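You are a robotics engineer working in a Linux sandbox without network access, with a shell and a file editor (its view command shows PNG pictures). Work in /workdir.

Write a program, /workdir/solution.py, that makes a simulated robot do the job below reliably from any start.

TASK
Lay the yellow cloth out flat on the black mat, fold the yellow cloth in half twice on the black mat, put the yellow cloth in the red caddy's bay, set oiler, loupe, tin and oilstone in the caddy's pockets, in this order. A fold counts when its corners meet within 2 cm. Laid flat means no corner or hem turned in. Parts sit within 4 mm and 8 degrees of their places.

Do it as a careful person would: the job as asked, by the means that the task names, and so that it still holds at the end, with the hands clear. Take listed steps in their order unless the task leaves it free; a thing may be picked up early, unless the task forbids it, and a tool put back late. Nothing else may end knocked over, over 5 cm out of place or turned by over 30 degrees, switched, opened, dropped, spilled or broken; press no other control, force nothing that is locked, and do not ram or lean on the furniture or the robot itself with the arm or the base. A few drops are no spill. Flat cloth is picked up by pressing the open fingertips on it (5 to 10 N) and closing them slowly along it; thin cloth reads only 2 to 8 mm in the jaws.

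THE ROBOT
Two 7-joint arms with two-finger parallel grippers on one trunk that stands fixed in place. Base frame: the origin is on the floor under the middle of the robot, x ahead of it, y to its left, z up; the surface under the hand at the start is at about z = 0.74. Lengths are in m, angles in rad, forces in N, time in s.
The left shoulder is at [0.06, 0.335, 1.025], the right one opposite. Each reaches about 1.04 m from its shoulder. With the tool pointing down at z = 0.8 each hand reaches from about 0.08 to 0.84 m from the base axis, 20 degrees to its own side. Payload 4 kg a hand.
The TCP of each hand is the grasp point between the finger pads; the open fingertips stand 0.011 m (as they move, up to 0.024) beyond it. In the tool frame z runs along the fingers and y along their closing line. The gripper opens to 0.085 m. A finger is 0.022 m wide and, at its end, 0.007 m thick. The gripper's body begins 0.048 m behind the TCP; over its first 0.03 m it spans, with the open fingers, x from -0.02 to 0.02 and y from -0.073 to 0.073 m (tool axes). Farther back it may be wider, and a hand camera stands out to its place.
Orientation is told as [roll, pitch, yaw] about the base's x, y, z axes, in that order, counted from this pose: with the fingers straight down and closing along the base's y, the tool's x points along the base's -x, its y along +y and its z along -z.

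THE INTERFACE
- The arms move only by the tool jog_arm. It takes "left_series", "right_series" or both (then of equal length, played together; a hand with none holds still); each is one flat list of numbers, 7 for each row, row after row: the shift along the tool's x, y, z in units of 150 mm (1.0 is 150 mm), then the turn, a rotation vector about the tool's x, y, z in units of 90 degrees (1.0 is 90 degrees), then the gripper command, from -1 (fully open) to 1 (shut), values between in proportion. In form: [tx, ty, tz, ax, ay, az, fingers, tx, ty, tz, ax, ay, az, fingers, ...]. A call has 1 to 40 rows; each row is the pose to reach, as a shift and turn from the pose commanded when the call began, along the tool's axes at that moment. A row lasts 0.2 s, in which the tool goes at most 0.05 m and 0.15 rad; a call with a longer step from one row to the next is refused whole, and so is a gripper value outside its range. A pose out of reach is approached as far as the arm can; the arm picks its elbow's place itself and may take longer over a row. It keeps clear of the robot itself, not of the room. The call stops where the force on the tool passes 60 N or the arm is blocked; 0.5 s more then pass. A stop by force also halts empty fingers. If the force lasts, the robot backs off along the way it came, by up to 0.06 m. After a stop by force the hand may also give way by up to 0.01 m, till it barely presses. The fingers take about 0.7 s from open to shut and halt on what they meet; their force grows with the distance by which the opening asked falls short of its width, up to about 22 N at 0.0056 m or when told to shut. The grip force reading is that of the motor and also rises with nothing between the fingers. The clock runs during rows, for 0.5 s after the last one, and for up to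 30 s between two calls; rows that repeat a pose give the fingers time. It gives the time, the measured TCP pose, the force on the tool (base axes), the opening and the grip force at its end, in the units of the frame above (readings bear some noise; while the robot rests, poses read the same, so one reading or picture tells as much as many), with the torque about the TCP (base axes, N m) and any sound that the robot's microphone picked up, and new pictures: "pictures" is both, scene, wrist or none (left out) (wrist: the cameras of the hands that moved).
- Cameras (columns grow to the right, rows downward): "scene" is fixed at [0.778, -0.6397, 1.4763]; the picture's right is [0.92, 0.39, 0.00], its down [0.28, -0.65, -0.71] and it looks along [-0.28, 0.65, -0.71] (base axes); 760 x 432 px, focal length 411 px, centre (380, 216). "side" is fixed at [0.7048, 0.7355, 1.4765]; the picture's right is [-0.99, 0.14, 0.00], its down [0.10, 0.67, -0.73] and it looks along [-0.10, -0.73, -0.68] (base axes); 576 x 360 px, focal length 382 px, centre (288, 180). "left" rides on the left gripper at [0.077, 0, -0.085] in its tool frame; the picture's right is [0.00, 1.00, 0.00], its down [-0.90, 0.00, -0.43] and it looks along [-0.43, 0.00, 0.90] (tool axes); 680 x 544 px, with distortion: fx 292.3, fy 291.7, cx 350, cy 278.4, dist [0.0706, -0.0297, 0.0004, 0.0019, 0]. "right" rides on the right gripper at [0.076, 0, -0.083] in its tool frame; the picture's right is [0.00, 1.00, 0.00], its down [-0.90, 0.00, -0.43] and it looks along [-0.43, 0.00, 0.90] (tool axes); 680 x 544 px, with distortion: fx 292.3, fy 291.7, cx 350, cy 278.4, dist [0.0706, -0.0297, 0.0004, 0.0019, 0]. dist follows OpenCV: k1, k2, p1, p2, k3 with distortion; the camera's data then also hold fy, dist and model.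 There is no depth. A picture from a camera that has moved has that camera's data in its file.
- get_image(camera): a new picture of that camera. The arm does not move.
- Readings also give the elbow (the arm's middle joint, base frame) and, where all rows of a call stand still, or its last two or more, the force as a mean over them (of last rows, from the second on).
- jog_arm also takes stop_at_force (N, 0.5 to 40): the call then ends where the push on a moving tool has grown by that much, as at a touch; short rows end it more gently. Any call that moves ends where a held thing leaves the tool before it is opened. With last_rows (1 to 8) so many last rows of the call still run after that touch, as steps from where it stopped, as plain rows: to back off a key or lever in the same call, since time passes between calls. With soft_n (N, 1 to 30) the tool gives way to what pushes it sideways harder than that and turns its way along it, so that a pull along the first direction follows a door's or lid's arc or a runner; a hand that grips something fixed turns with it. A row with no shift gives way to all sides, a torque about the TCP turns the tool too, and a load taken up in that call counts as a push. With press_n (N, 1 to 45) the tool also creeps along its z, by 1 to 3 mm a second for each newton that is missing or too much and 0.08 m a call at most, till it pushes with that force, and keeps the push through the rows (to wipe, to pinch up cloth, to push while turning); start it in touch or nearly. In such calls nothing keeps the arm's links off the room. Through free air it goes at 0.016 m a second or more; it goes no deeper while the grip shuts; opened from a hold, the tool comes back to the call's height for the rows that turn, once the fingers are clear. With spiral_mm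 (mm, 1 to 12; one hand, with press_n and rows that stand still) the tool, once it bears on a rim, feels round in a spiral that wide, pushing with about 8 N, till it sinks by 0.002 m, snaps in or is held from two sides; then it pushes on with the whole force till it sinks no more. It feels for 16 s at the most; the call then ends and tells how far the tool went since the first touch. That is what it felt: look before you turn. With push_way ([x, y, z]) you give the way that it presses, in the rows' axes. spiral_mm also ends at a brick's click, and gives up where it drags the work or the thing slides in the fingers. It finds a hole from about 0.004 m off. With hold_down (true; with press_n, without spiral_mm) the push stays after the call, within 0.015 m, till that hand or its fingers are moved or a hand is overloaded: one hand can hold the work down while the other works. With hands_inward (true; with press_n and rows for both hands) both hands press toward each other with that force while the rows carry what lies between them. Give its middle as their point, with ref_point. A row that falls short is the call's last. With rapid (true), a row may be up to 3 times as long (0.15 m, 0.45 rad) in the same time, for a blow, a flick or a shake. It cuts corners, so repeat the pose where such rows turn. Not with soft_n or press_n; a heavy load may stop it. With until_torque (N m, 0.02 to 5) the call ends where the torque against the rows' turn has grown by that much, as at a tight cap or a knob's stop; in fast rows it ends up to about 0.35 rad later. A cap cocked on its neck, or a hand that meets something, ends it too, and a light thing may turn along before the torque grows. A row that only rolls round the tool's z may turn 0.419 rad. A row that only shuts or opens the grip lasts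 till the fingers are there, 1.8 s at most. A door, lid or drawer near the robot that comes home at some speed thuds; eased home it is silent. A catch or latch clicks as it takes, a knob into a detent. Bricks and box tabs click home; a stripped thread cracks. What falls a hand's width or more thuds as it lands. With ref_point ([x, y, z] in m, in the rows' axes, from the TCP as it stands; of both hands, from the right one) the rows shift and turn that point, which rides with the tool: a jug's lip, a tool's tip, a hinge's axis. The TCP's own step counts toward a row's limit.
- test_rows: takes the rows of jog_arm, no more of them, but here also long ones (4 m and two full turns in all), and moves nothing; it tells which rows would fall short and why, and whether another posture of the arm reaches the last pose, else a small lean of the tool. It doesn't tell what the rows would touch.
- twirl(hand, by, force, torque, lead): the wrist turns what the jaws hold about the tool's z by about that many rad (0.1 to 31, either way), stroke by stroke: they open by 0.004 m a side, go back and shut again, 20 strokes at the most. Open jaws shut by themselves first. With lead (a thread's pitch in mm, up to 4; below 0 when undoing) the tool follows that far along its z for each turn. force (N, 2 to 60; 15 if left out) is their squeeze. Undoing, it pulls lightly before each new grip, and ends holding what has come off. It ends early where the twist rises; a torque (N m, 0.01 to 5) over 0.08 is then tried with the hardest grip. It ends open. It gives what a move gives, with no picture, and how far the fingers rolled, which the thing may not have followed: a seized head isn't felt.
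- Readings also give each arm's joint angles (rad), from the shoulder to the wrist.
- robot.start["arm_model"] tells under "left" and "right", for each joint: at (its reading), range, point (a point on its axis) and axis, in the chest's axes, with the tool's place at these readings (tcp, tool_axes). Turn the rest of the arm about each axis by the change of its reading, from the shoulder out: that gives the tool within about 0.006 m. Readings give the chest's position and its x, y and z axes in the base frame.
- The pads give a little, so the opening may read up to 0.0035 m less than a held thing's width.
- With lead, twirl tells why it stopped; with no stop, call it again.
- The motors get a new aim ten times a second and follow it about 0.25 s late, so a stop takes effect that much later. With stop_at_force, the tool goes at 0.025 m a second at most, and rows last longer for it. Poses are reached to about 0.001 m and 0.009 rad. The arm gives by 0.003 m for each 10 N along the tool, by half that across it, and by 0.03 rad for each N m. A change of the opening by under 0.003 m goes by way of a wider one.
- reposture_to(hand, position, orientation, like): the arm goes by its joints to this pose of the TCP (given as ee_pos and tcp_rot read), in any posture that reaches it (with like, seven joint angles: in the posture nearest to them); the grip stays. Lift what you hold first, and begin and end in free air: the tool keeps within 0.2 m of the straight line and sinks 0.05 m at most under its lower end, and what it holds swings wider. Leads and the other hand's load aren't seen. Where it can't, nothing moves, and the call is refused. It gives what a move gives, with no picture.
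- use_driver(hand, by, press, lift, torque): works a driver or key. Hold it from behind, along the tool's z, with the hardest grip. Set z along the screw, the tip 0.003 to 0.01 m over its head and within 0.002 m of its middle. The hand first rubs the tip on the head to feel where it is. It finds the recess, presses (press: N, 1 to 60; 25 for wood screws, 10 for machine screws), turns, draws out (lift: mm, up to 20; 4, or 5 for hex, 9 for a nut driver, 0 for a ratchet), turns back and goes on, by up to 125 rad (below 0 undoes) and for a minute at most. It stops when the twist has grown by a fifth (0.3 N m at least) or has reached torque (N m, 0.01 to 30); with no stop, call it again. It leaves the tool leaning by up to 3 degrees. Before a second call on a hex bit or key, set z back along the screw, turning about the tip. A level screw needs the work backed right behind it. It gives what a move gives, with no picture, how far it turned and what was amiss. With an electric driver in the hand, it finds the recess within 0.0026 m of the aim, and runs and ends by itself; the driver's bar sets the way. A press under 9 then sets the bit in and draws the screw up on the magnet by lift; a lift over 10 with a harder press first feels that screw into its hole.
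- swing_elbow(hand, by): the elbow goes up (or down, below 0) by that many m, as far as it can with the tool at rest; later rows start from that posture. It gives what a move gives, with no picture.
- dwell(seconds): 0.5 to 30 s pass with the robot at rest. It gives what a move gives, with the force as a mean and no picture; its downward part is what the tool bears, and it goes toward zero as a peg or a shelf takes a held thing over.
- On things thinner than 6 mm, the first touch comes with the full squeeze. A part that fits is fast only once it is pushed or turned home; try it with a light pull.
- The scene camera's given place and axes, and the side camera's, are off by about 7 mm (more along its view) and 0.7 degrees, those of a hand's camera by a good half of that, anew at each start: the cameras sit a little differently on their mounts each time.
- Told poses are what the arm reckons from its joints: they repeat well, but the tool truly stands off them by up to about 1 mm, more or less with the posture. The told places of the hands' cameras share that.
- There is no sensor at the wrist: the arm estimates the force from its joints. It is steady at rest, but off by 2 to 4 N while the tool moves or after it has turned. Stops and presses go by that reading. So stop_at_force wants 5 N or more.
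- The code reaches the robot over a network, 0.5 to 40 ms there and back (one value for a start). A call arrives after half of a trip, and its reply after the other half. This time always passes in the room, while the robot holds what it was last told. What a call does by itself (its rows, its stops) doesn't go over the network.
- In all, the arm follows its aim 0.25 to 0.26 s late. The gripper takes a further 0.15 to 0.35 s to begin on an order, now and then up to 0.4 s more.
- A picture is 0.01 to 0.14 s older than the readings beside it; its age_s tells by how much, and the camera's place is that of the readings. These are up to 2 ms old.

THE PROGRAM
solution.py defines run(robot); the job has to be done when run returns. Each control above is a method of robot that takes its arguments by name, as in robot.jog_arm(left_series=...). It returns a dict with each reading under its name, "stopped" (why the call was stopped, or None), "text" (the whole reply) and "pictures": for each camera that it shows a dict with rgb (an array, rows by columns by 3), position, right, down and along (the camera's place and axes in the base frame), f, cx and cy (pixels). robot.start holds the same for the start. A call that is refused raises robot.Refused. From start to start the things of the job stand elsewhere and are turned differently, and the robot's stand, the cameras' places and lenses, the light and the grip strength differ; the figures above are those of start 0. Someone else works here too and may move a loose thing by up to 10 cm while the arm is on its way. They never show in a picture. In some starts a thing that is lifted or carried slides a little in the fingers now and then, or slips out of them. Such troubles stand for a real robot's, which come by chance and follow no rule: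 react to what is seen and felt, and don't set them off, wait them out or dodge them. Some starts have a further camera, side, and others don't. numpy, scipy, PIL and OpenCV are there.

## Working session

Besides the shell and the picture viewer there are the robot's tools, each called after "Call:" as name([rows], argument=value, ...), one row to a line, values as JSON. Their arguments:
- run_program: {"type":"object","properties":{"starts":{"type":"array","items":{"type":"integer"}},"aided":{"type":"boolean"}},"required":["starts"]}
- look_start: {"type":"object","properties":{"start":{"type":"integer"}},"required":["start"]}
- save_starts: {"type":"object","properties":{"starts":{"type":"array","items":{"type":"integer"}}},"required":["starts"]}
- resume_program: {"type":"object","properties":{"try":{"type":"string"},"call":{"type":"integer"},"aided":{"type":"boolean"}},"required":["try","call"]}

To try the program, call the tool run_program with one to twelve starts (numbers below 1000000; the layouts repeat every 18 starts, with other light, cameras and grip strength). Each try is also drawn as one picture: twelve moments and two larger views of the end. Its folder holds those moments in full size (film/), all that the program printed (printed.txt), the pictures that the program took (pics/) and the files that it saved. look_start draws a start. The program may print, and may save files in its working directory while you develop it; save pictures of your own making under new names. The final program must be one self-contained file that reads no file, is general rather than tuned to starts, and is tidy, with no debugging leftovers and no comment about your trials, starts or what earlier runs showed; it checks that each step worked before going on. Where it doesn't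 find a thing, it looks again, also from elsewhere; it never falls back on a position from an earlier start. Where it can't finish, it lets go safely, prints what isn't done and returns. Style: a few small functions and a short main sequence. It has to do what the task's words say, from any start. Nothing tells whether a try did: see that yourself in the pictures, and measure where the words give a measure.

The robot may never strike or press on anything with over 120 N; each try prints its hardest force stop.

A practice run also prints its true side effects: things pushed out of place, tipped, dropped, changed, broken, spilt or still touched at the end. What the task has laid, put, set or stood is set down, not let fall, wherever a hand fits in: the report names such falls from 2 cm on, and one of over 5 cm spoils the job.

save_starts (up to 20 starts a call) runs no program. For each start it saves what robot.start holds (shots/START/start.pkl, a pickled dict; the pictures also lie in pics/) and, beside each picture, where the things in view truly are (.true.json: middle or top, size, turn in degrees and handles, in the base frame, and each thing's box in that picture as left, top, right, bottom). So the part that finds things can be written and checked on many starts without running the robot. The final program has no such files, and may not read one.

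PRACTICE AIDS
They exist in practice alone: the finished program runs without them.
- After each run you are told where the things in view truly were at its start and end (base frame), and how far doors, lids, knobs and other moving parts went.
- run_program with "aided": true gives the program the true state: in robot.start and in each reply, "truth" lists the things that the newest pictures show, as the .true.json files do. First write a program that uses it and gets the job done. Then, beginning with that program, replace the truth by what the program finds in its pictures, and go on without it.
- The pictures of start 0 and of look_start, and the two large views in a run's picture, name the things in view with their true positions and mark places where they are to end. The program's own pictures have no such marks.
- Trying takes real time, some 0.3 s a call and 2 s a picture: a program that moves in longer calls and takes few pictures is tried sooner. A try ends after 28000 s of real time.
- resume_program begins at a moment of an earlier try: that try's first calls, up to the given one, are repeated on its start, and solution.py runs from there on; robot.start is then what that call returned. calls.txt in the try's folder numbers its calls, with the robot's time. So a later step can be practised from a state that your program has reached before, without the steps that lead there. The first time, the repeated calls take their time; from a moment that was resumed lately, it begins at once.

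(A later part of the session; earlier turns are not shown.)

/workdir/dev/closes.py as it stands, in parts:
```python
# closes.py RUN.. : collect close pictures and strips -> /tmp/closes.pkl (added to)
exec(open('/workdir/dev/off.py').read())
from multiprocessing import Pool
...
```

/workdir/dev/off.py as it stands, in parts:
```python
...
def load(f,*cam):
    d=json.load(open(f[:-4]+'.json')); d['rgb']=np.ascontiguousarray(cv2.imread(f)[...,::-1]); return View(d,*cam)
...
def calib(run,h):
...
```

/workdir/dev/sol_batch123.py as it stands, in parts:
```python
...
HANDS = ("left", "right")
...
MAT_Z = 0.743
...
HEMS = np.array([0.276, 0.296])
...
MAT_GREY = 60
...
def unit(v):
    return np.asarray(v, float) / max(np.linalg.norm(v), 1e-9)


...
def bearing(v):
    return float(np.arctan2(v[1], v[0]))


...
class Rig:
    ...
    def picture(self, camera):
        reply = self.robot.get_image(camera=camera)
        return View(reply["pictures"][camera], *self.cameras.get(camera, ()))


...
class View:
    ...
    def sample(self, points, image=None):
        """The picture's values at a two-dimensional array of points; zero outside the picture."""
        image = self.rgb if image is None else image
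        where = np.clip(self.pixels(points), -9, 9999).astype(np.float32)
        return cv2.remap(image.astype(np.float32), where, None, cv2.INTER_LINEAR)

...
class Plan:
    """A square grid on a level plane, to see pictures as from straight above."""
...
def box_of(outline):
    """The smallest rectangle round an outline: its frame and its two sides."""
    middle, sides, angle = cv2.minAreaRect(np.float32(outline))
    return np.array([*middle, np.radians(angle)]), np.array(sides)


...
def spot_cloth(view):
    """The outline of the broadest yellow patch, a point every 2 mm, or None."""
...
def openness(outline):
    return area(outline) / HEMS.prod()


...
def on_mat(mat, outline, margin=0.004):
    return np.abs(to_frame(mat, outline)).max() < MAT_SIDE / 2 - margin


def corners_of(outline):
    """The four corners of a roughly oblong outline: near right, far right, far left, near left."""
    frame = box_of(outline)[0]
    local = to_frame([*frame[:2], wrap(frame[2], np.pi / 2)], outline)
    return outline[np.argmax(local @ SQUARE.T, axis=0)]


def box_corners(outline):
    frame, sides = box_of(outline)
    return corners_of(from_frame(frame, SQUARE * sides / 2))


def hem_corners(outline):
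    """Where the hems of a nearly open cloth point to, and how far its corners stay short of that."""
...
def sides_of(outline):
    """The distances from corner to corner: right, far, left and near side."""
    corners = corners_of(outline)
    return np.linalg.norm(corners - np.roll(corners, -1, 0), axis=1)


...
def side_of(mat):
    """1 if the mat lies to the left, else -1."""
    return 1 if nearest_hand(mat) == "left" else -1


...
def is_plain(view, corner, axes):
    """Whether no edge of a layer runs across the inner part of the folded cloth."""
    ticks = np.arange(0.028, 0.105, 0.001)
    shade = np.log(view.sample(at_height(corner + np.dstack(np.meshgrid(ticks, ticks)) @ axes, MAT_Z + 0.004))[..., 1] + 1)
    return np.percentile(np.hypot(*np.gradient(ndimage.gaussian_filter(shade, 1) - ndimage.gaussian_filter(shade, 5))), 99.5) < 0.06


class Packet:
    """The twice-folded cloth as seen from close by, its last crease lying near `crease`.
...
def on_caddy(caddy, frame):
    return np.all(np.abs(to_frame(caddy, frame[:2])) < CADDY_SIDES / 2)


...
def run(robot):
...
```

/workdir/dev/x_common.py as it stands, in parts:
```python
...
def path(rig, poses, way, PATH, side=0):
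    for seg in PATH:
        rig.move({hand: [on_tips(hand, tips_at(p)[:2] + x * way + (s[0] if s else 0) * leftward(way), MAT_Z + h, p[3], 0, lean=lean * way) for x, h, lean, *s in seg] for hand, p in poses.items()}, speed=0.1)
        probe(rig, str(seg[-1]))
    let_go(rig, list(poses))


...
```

```bash
cd /workdir && cat > dev/u1.py <<'E'
exec(open('/workdir/dev/off.py').read())
from multiprocessing import Pool
cv2.setNumThreads(1)
def events(run):
    return [(float(l.split(' s:')[0]),l.split(' s: ')[1].strip()) for l in open(f'/workdir/runs/{run}/printed.txt') if ' s: ' in l]
def pics(run):
    T=[float(l.split()[1]) for l in open(f'/workdir/runs/{run}/calls.txt') if 'get_image' in l]
    F=sorted([f for f in glob.glob(f'/workdir/runs/{run}/pics/*.png') if not os.path.basename(f).startswith('000')],key=lambda f:int(os.path.basename(f).split('_')[0]))
    assert len(T)==len(F),(len(T),len(F))
    return list(zip(T,F))
def V(run,f):
    h=f.split('_')[-1][:-4]; m,mat,g=calib(run,h); return load(f,m,MAT_GREY/g)
def top(v,c,half,step):
    p=Plan(c,half,MAT_Z+0.002,step); im=np.clip(v.sample(p.points)*1.1,0,255).astype(np.uint8)[...,::-1]
    return np.ascontiguousarray(im.transpose(1,0,2)[::-1,::-1])
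def tile(ims,cols,out):
    while len(ims)%cols: ims.append(ims[0]*0)
    cv2.imwrite(out,np.vstack([np.hstack(ims[i:i+cols]) for i in range(0,len(ims),cols)]))
def lab(im,*t):
    for k,s in enumerate(t): cv2.putText(im,s,(2,11+12*k),0,0.4,(255,255,255),1)
    return im
def c2(run):
    for h in HANDS: calib(run,h)
RUNS=[f'123_start{s}' for s in range(110,122)]
E
cat > dev/u2.py <<'E'
exec(open('/workdir/dev/u1.py').read())
def job(run):
    c2(run); out=[]; P=pics(run); E=events(run); mat=calib(run,'right')[1]
    for i,(t,e) in enumerate(E):
        if 'lies flat' in e and 'taken up' not in E[i+1][1]:
            k=max(j for j,(tt,f) in enumerate(P) if tt<t+1.5)
            vf,vs=V(run,P[k][1]),V(run,P[k+1][1]); of,os_=spot_cloth(vf),spot_cloth(vs)
            hems=HEMS if sides_of(of)@[1,-1,1,-1]<0 else HEMS[::-1]; side=side_of(mat)
            mis=(sides_of(os_)[[1+side,1]]-hems*[1,.5]-.001)*1000; lack=hem_corners(os_)[1][1+(side>0)]*1000
            res='; '.join(x[1][-22:] for x in itertools.takewhile(lambda x:'lies flat' not in x[1] and 'pocket' not in x[1],E[i+1:]) if 'neatly' not in x[1] and 'stopped' not in x[1] and 'laid flat' not in x[1])
            c=corners_of(of); b=box_corners(of)
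            dm=((c[::3].mean(0)-b[::3].mean(0))[1]*1000,(c[1:3].mean(0)-b[1:3].mean(0))[1]*1000)
            print(run[-3:],int(t),os.path.basename(P[k][1])[:-4],hems[0],(sides_of(of)*1000).round().astype(int),np.round(dm),'| strip',(sides_of(os_)*1000).round().astype(int),mis.round(),round(lack),round(openness(os_),3),on_mat(mat,os_,0),'|',res,flush=True)
            out.append((lab(top(vf,of.mean(0),.18,.002),f'{run[-3:]} {int(t)}'),lab(top(vs,os_.mean(0),.18,.002)[:,30:150],f'{mis.round()} {lack:.0f}'),'first fold' in res))
    return out
with Pool(2) as p: R=sum(p.map(job,RUNS,1),[])
tile([np.hstack(r[:2]) for r in R if r[2]],4,'/tmp/a.png')
tile([np.hstack(r[:2]) for r in R if not r[2]],5,'/tmp/b.png')
E
time python3 dev/u2.py | sort -k1,1n -k2,2n
```

```text
110 240 135_left 0.296 [298 278 297 276] [-1.  0.] | strip [301 140 300 124] [3. 1.] 1 0.524 True | show meet within 27 mm
110 802 374_left 0.276 [271 296 264 298] [1. 1.] | strip [265 147 279 138] [ 2. -2.] 2 0.502 True | show meet within 17 mm; show meet within 25 mm
110 1266 574_left 0.296 [298 267 294 270] [ 2. -1.] | strip [300 134 303 125] [ 6. -5.] 2 0.512 True |  beside the lower ones
110 1851 808_left 0.296 [296 274 296 263] [ 7. -3.] | strip [297 145 297 122] [0. 6.] 17 0.522 True | first fold do not meet
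110 2214 945_left 0.296 [298 267 290 276] [-0. -4.] | strip [299 132 304 122] [ 7. -7.] 4 0.507 True | show meet within 27 mm
110 2670 1115_left 0.276 [279 296 267 296] [ 1. -2.] | strip [281 142 284 133] [ 7. -7.] 6 0.509 True | show meet within 21 mm
110 3078 1269_left 0.296 [295 269 296 277] [-0.  5.] | strip [309 138 297 135] [ 0. -1.] 4 0.519 True | show meet within 30 mm
111 689 319_left 0.276 [267 291 264 296] [-1.  3.] | strip [281 148 276 135] [-1. -1.] 3 0.505 True |  beside the lower ones
111 1237 540_left 0.296 [290 269 295 276] [ 1. -1.] | strip [306 138 298 125] [ 1. -1.] 4 0.515 True | show meet within 14 mm;  show meet within 4 mm;  cloth lies in the bay
112 293 146_left 0.276 [271 292 273 294] [-0.  1.] | strip [285 145 281 131] [ 4. -4.] 8 0.516 True | show meet within 21 mm
112 760 338_left 0.296 [293 274 296 274] [-2.  2.] | strip [305 138 304 125] [ 7. -1.] 4 0.523 True | show meet within 12 mm; show meet within 12 mm;  cloth lies in the bay
113 823 368_left 0.296 [291 265 282 270] [-1. -4.] | strip [304 137 296 130] [-1. -2.] 2 0.512 True |  beside the lower ones
113 1191 509_left 0.276 [272 282 272 284] [-7.  9.] | strip [282 149 275 135] [-2.  0.] 4 0.529 False | first fold do not meet
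113 1612 689_left 0.296 [290 276 295 268] [ 2. -1.] | strip [298 138 307 116] [10. -1.] 5 0.518 True | first fold do not meet
113 2087 867_left 0.296 [295 266 281 277] [-0.  6.] | strip [300 125 306 123] [  9. -14.] 0 0.513 True | first fold do not meet
113 2580 1053_left 0.296 [291 270 291 273] [ 2. -3.] | strip [299 124 308 129] [ 11. -15.] 8 0.518 True | first fold do not meet
113 3000 1221_left 0.276 [276 290 263 288] [ 0. -2.] | strip [272 134 289 132] [ 12. -15.] 8 0.508 True | first fold do not meet
113 3333 1356_left 0.296 [295 261 292 272] [-2.  8.] | strip [295 137 308 123] [11. -2.] 2 0.522 True | first fold do not meet
114 391 191_left 0.296 [295 270 283 270] [3. 2.] | strip [302 138 294 126] [-3. -1.] 4 0.509 True |  beside the lower ones
114 2308 970_left 0.276 [262 298 264 292] [ 2. -1.] | strip [275 135 287 134] [ 10. -14.] 5 0.509 True | first fold do not meet
114 3290 1368_left 0.276 [272 294 261 296] [-2.  2.] | strip [279 147 278 135] [ 1. -2.] 5 0.515 True |  show meet within 4 mm; show meet within 10 mm
115 308 164_left 0.276 [269 294 272 297] [-0.  0.] | strip [284 147 278 133] [ 1. -2.] 6 0.52 True | show meet within 24 mm
115 724 343_left 0.276 [265 289 275 293] [-2.  4.] | strip [283 146 280 131] [ 3. -3.] 2 0.516 True | show meet within 16 mm; show meet within 12 mm
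115 1026 462_left 0.276 [269 294 270 294] [-1.  0.] | strip [285 144 285 133] [ 8. -5.] 3 0.517 True | first fold do not meet
115 1286 568_left 0.276 [268 291 268 291] [-1.  2.] | strip [284 148 278 132] [ 1. -1.] 0 0.514 True | show meet within 15 mm; show meet within 10 mm
115 1570 677_left 0.296 [297 271 296 269] [-2.  0.] | strip [305 140 300 119] [3. 1.] 4 0.52 True | show meet within 10 mm; show meet within 11 mm
115 2159 923_left 0.296 [299 268 298 271] [0. 3.] | strip [298 137 300 120] [ 3. -2.] 3 0.513 True | show meet within 12 mm;  show meet within 3 mm;  cloth lies in the bay
116 218 116_left 0.296 [297 268 299 270] [-1.  0.] | strip [302 137 300 127] [ 3. -2.] 4 0.513 True | show meet within 12 mm; show meet within 17 mm;  cloth lies in the bay
117 1882 820_left 0.296 [296 263 300 271] [-0. -3.] | strip [302 134 301 125] [ 4. -5.] 4 0.509 True | show meet within 22 mm
117 2207 944_left 0.276 [272 292 266 293] [-1.  1.] | strip [282 148 276 136] [-1. -1.] 4 0.51 True | show meet within 10 mm;  show meet within 8 mm;  cloth lies in the bay
118 358 188_left 0.276 [278 295 268 295] [-0.  1.] | strip [278 152 282 137] [5. 3.] 2 0.52 True |  show meet within 7 mm; show meet within 11 mm;  cloth lies in the bay
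119 244 128_left 0.276 [276 291 274 292] [-2.  2.] | strip [281 130 303 107] [ 26. -19.] 19 0.519 False | first fold do not meet
119 607 283_left 0.276 [270 295 276 284] [-5.  1.] | strip [273 144 292 115] [15. -5.] 2 0.514 False | first fold do not meet
120 1001 485_right 0.276 [271 284 269 291] [-2.  2.] | strip [278 139 278 135] [  1. -10.] 13 0.512 True | first fold do not meet
120 1328 614_right 0.296 [298 267 294 271] [ 1. -3.] | strip [310 115 297 122] [ 13. -24.] 4 0.507 True | first fold do not meet
120 1661 747_right 0.276 [266 288 275 290] [-1.  1.] | strip [282 131 277 129] [  5. -18.] 4 0.503 True | first fold do not meet
120 1928 857_right 0.276 [272 288 267 291] [ 1. -4.] | strip [279 146 280 128] [ 2. -3.] 4 0.513 True | show meet within 21 mm
120 2383 1021_right 0.296 [291 267 290 274] [0. 6.] | strip [302 134 297 124] [ 5. -5.] 3 0.507 True |  beside the lower ones
121 521 262_left 0.276 [272 293 272 294] [1. 0.] | strip [279 142 278 125] [ 1. -7.] 9 0.502 True |  beside the lower ones
121 839 385_left 0.296 [290 271 288 269] [-2.  1.] | strip [302 139 295 127] [-2. -0.] 5 0.514 True |  show meet within 6 mm; show meet within 13 mm
121 1118 485_left 0.276 [271 289 278 293] [-2.  3.] | strip [278 146 276 131] [-1. -3.] 21 0.52 False | first fold do not meet
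121 1383 586_left 0.296 [289 273 294 275] [1. 2.] | strip [303 137 296 125] [-1. -2.] 5 0.515 True | show meet within 13 mm;  show meet within 4 mm;  cloth lies in the bay
real	0m32.756s
user	0m55.647s
sys	0m3.056s
```

View /tmp/a.png

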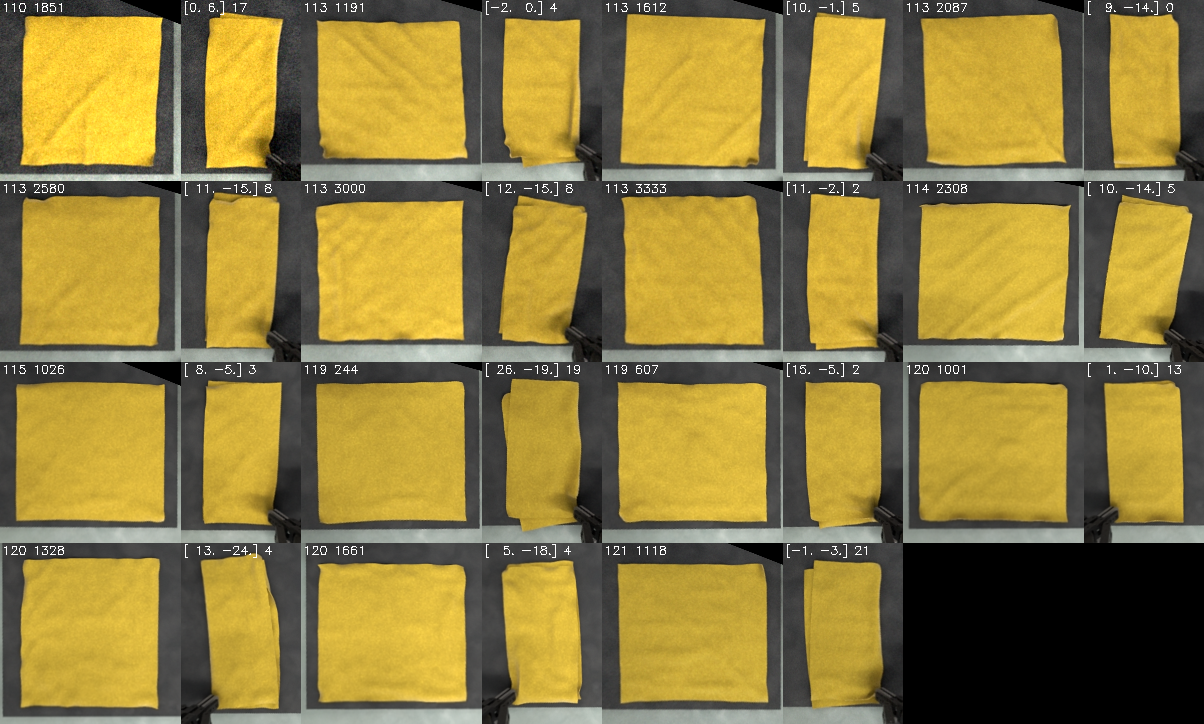

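```bash
cd /workdir && cat > dev/u3.py <<'E'
exec(open('/workdir/dev/u1.py').read())
class B: pass
def job(run):
    global look
    out=[]; P=pics(run); E=events(run); mat=calib(run,'right')[1]
    for i,(t,e) in enumerate(E):
        if 'lies flat' in e and 'first fold' not in E[i+1][1]:
            k=max(j for j,(tt,f) in enumerate(P) if tt<t+1.5)
            tend=[x[0] for x in E[i+1:] if 'neatly' in x[1] or 'bay' in x[1] or 'beside' in x[1]][0]
            vf,vs=V(run,P[k][1]),V(run,P[k+1][1]); of,os_=spot_cloth(vf),spot_cloth(vs)
            b=B(); b.rig=None; b.mat=mat; b.caddy=mat+[.03,-.355,0]; b.hems=HEMS if sides_of(of)@[1,-1,1,-1]<0 else HEMS[::-1]; side=side_of(mat)
            near,far=box_corners(os_)[[3,2] if side>0 else [0,1]]; L=np.linalg.norm(far-near)
            fall=1.6*np.clip(L-b.hems[0]-.008,-.001,.007)+.1*np.clip(far[0]-.8,-.03,.03); cov=near+b.hems[0]*unit(far-near)
            s=f'{run[-3:]} {int(t):4d} {b.hems[0]} ex {1000*(L-b.hems[0]):.0f} farx {far[0]:.3f} fall {1000*fall:.0f} ang {np.degrees(bearing(far-near)):.0f}'
            ims=[lab(cv2.resize(top(vs,os_.mean(0),.18,.0015)[:240,50:190],(140,240)),f'{run[-3:]} {int(t)}')]; first=True
            for tt,f in P[k+2:]:
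                if tt>tend+1: break
                v=V(run,f); d=(v.eye[2]-MAT_Z)
                if not .2<d<.29: continue
                o=spot_cloth(v)
                if o is None: continue
                b.cloth=o.mean(0); bay=on_caddy(b.caddy,b.cloth); look=lambda *a:v
                p=Packet(b,b.cloth+([0,-.07] if side>0 else [.07,0]) if bay else b.cloth-[.07,0])
                sp=(np.ptp(o@p.axes.T,axis=0)-b.hems/2)*1000
                if first: s+=f' under {(p.axes@(p.steps[0]-cov)*1000).round().astype(int)} top {(p.axes@(p.top-cov)*1000).round().astype(int)}'
                s+=f' | {"BAY" if bay else ""} {p.apart*1000:.0f} sp{sp.round().astype(int)}{"" if is_plain(v,p.corners[0],p.axes) else " NOTPLAIN"}{" ok" if p.neat else ""}'
                im=lab(top(v,box_of(o)[0][:2],.1,.00083)[:240,:240],f'{p.apart*1000:.0f} {sp.round()} {"ok" if p.neat else ""}')
                if first: ims.append(im)
                elif bay: ims[2:]=[im]
                first=False
            print(s,flush=True); out.append(ims)
    return out
with Pool(2) as p: R=sum(p.map(job,RUNS,1),[])
tile([np.hstack(r) for r in R if len(r)==2],4,'/tmp/a.png')
tile([np.hstack(r) for r in R if len(r)==3],3,'/tmp/b.png')
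E
time python3 dev/u3.py | sort -k1,1n -k2,2n
```

```text
110  240 0.296 ex 9 farx 0.791 fall 1 ang -2 under [-7  9] top [14  7] |  22 sp[ 9 11] |  25 sp[ 9 12] |  27 sp[ 9 12]
110  802 0.276 ex 6 farx 0.752 fall -5 ang 1 under [-15   8] top [-14  22] |  24 sp[ 9 15] |  22 sp[10 14] |  22 sp[10 14] | BAY 25 sp[10 28] | BAY 24 sp[ 9 29] | BAY 25 sp[ 9 30]
110 1266 0.296 ex 11 farx 0.794 fall 5 ang -6 under [-20  11] top [-1 17] |  26 sp[18 13] NOTPLAIN
110 2214 0.296 ex 13 farx 0.789 fall 7 ang -4 under [-10   0] top [5 7] |  19 sp[ 8 11] ok |  19 sp[ 9 14] ok |  27 sp[ 9 17]
110 2670 0.276 ex 12 farx 0.771 fall 4 ang -4 under [-15   7] top [ 7 14] |  24 sp[10 13] |  23 sp[14 13] |  21 sp[14 16]
110 3078 0.296 ex 15 farx 0.788 fall 10 ang -1 under [-6  2] top [22 10] |  30 sp[ 7 14]
111  689 0.276 ex 9 farx 0.807 fall 2 ang 1 under [-21  -7] top [-20  -9] |  4 sp[13 12] ok
111 1237 0.296 ex 11 farx 0.838 fall 8 ang -2 under [-1  2] top [10 -5] |  14 sp[ 2 10] ok | BAY 4 sp[3 9] ok
112  293 0.276 ex 13 farx 0.816 fall 10 ang -1 under [-8  2] top [ 9 -9] |  21 sp[ 7 16] |  21 sp[ 8 14] |  21 sp[ 8 14]
112  760 0.296 ex 12 farx 0.839 fall 10 ang -3 under [-3  0] top [ 6 -7] |  14 sp[ 6 11] ok | BAY 12 sp[ 5 10] ok
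113  823 0.296 ex 17 farx 0.844 fall 14 ang -6 under [-13  12] top [ 8 -7] |  31 sp[ 7 12]
114  391 0.296 ex 9 farx 0.835 fall 4 ang -2 under [-12  17] top [13 -5] |  33 sp[ 9 12]
114 3290 0.276 ex 11 farx 0.804 fall 5 ang 3 under [-6 -3] top [-3 -5] |  4 sp[ 7 11] ok | BAY 10 sp[ 4 14]
115  308 0.276 ex 11 farx 0.770 fall 2 ang -1 under [-9  7] top [  5 -13] |  24 sp[ 5 16] |  26 sp[ 5 16] |  24 sp[ 4 16]
115  724 0.276 ex 10 farx 0.762 fall -0 ang 1 under [-8  8] top [ 4 -7] |  21 sp[ 8 12] |  16 sp[ 9 12] ok | BAY 12 sp[ 4 13]
115 1286 0.276 ex 11 farx 0.764 fall 1 ang 1 under [-5  0] top [  6 -10] |  17 sp[ 4 13] ok |  17 sp[ 4 12] ok |  15 sp[ 4 11] ok | BAY 10 sp[ 4 11]
115 1570 0.296 ex 11 farx 0.790 fall 4 ang -1 under [-2 -4] top [ 2 -9] |  10 sp[ 8 14] ok | BAY 11 sp[ 4 14]
115 2159 0.296 ex 10 farx 0.788 fall 3 ang -2 under [-7  0] top [-2 -6] |  12 sp[ 1 10] ok | BAY 3 sp[4 8] ok
116  218 0.296 ex 9 farx 0.786 fall -0 ang -2 under [-14   8] top [-6  1] |  12 sp[11 11] ok | BAY 17 sp[ 8 10] ok
117 1882 0.296 ex 13 farx 0.843 fall 10 ang -4 under [-9  9] top [ 4 -7] |  24 sp[10 12] |  16 sp[10 11] ok |  22 sp[10 12]
117 2207 0.276 ex 10 farx 0.818 fall 6 ang -2 under [-5  3] top [ 7 -5] |  14 sp[5 9] ok |  10 sp[6 9] ok | BAY 13 sp[ 4 14] | BAY 8 sp[3 9] ok
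118  358 0.276 ex 10 farx 0.818 fall 5 ang -2 under [-5 -1] top [ 1 -4] |  7 sp[ 5 13] ok | BAY 11 sp[ 5 10] ok
120 1928 0.276 ex 8 farx 0.763 fall -2 ang 1 under [-4  3] top [12 -7] |  21 sp[ 6 12] |  20 sp[ 7 10] ok |  21 sp[ 8 10]
120 2383 0.296 ex 12 farx 0.785 fall 4 ang 5 under [-18  16] top [12 -7] |  39 sp[13 15]
121  521 0.276 ex 12 farx 0.765 fall 3 ang 1 under [-9 24] top [ 4 -2] |  29 sp[ 9 11]
121  839 0.296 ex 10 farx 0.786 fall 2 ang -2 under [-3 -1] top [ 1 -3] |  6 sp[5 8] ok | BAY 13 sp[ 5 13]
121 1383 0.296 ex 11 farx 0.786 fall 3 ang -2 under [-5 -2] top [ 4 -9] |  13 sp[ 7 12] ok | BAY 4 sp[4 4] ok
real	0m15.149s
user	0m23.906s
sys	0m4.312s
```

View /tmp/a.png

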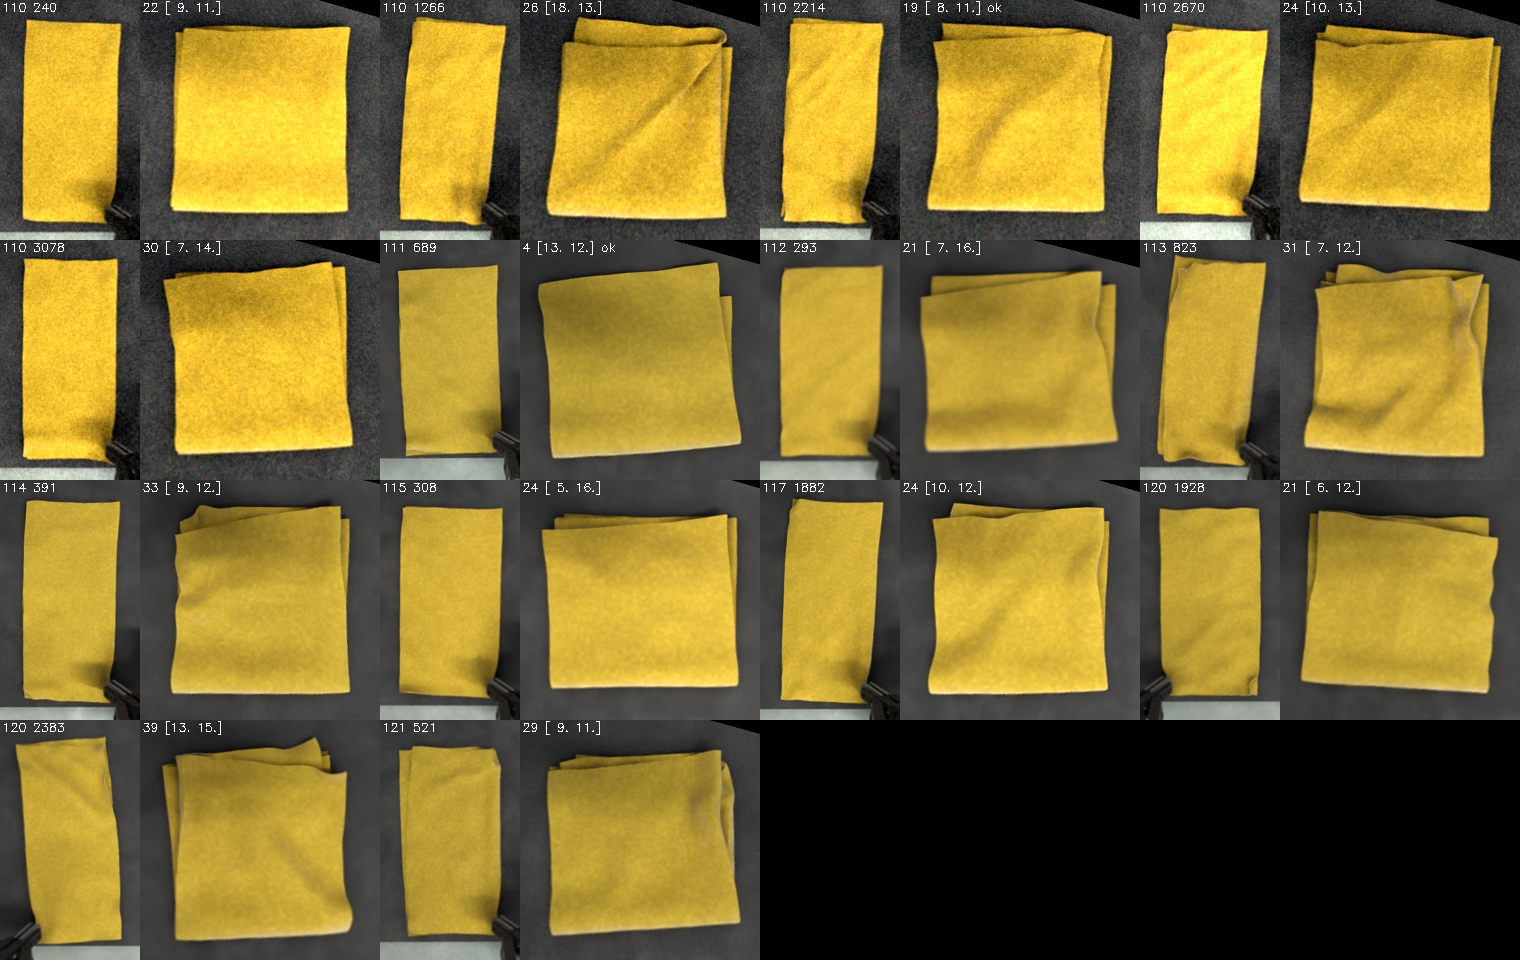

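View /tmp/b.png

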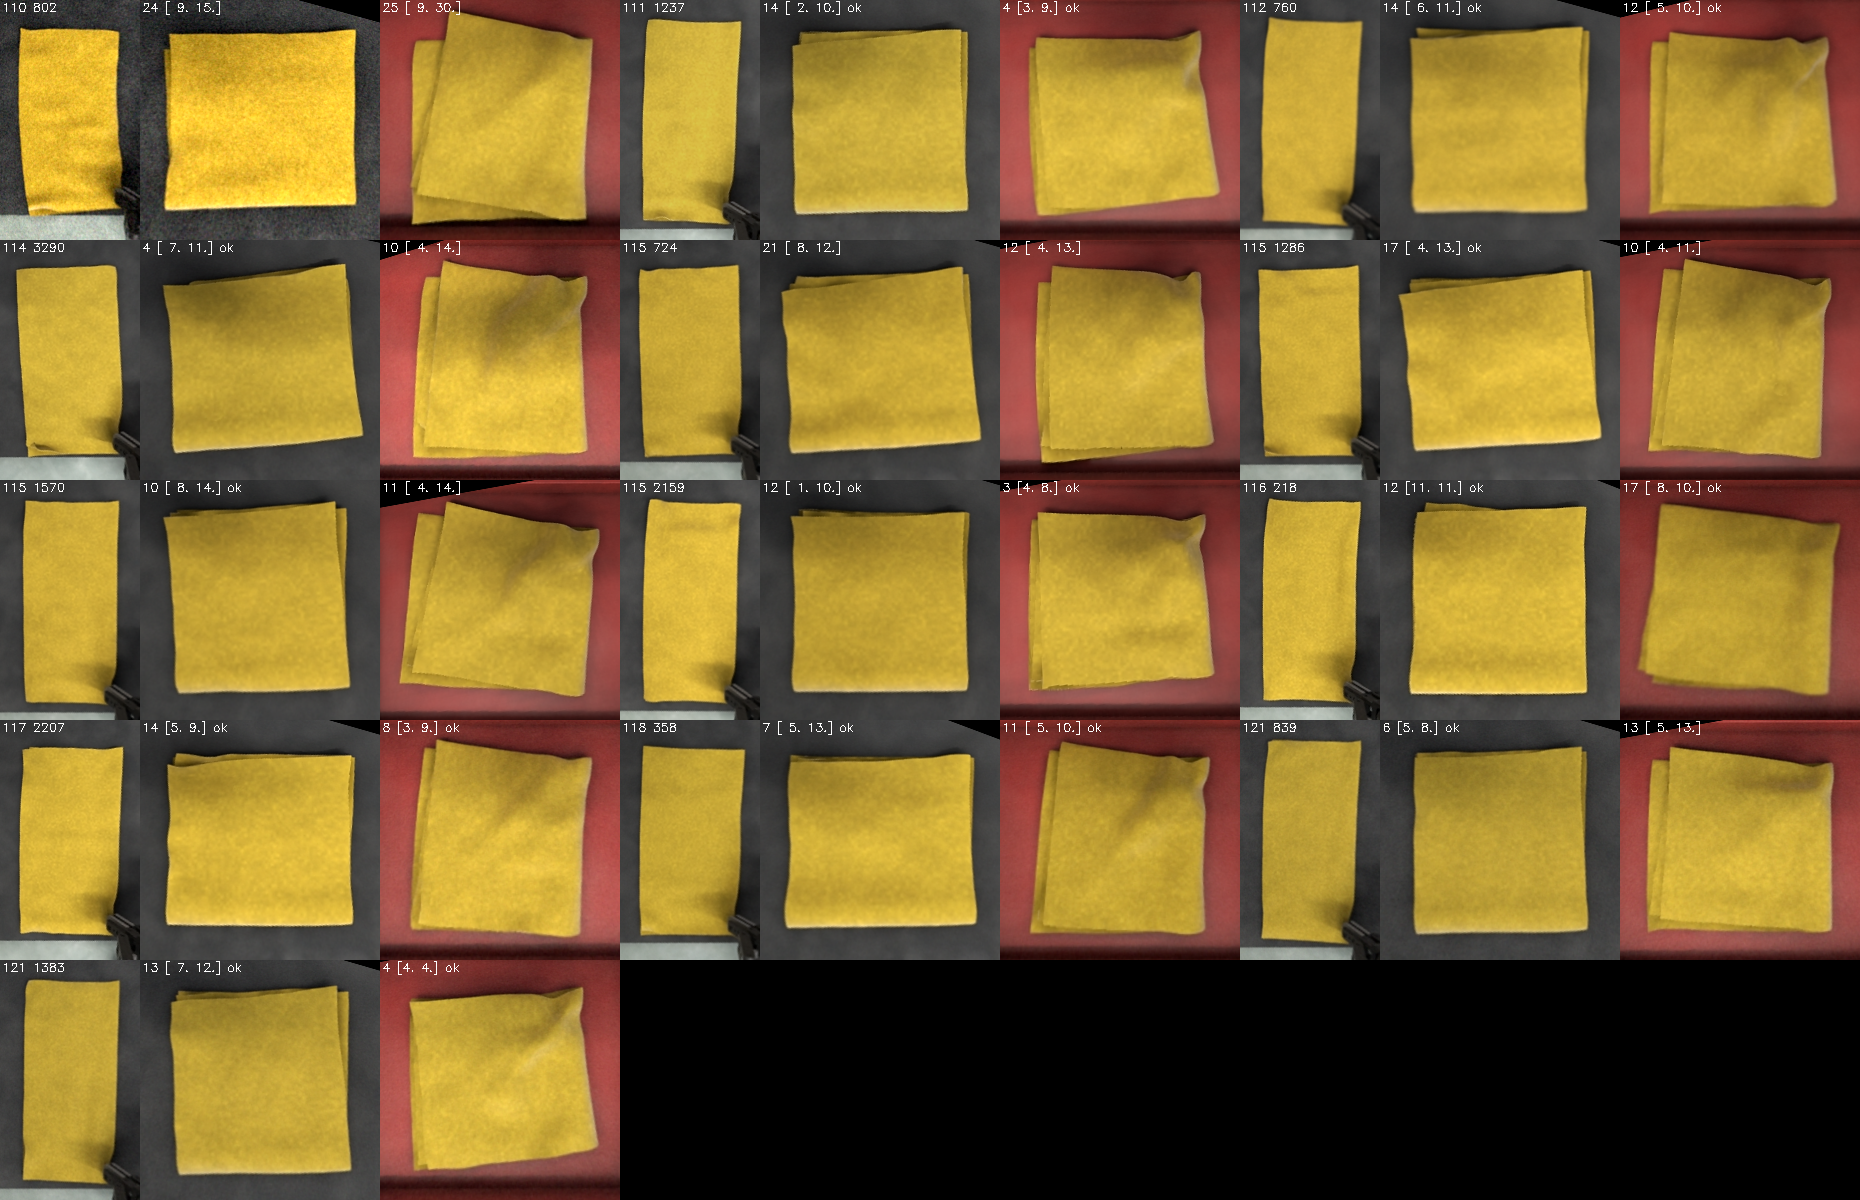

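```bash
cd /workdir && cat > dev/u4.py <<'E'
exec(open('/workdir/dev/u1.py').read())
def job(run):
    mat=calib(run,'right')[1]; out=[]
    for t,f in pics(run)[11:]:
        if 'scene' in f: continue
        v=V(run,f); d=np.linalg.norm(v.eye-np.r_[mat[:2],MAT_Z])
        o=spot_cloth(v)
        im=top(v,mat,.23,.003)
        out.append((t,os.path.basename(f),v.eye,o,im))
    pickle.dump(out,open(f'/tmp/{run}.pkl','wb'))
with Pool(2) as p: p.map(job,[f'123_start{s}' for s in sys.argv[1:]],1)
E
cat > dev/u5.py <<'E'
exec(open('/workdir/dev/u1.py').read())
run='123_start'+sys.argv[1]; t0,t1=map(float,sys.argv[2:4]); ims=[]
for t,f,eye,o,im in pickle.load(open(f'/tmp/{run}.pkl','rb')):
    if t0<=t<=t1:
        if o is None: ims.append(lab(im.copy(),f'{t:.0f} none')); continue
        short=min(np.max(np.tile(h,2)-sides_of(o)) for h in (HEMS,HEMS[::-1]))
        ims.append(lab(im.copy(),f'{t:.0f} {openness(o):.2f} {short*1000:.0f}/{hem_corners(o)[1].max()*1000:.0f}'))
tile(ims,12,sys.argv[4])
E
time python3 dev/u4.py 119 114 120 117; python3 dev/u5.py 119 680 3600 /tmp/a.png; python3 dev/u5.py 114 470 3300 /tmp/b.png; (python3 dev/u4.py 110 111 112 113 115 116 118 121 >/dev/null 2>&1 &)
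```

```text
real	0m53.020s
user	1m18.541s
sys	0m16.618s
```

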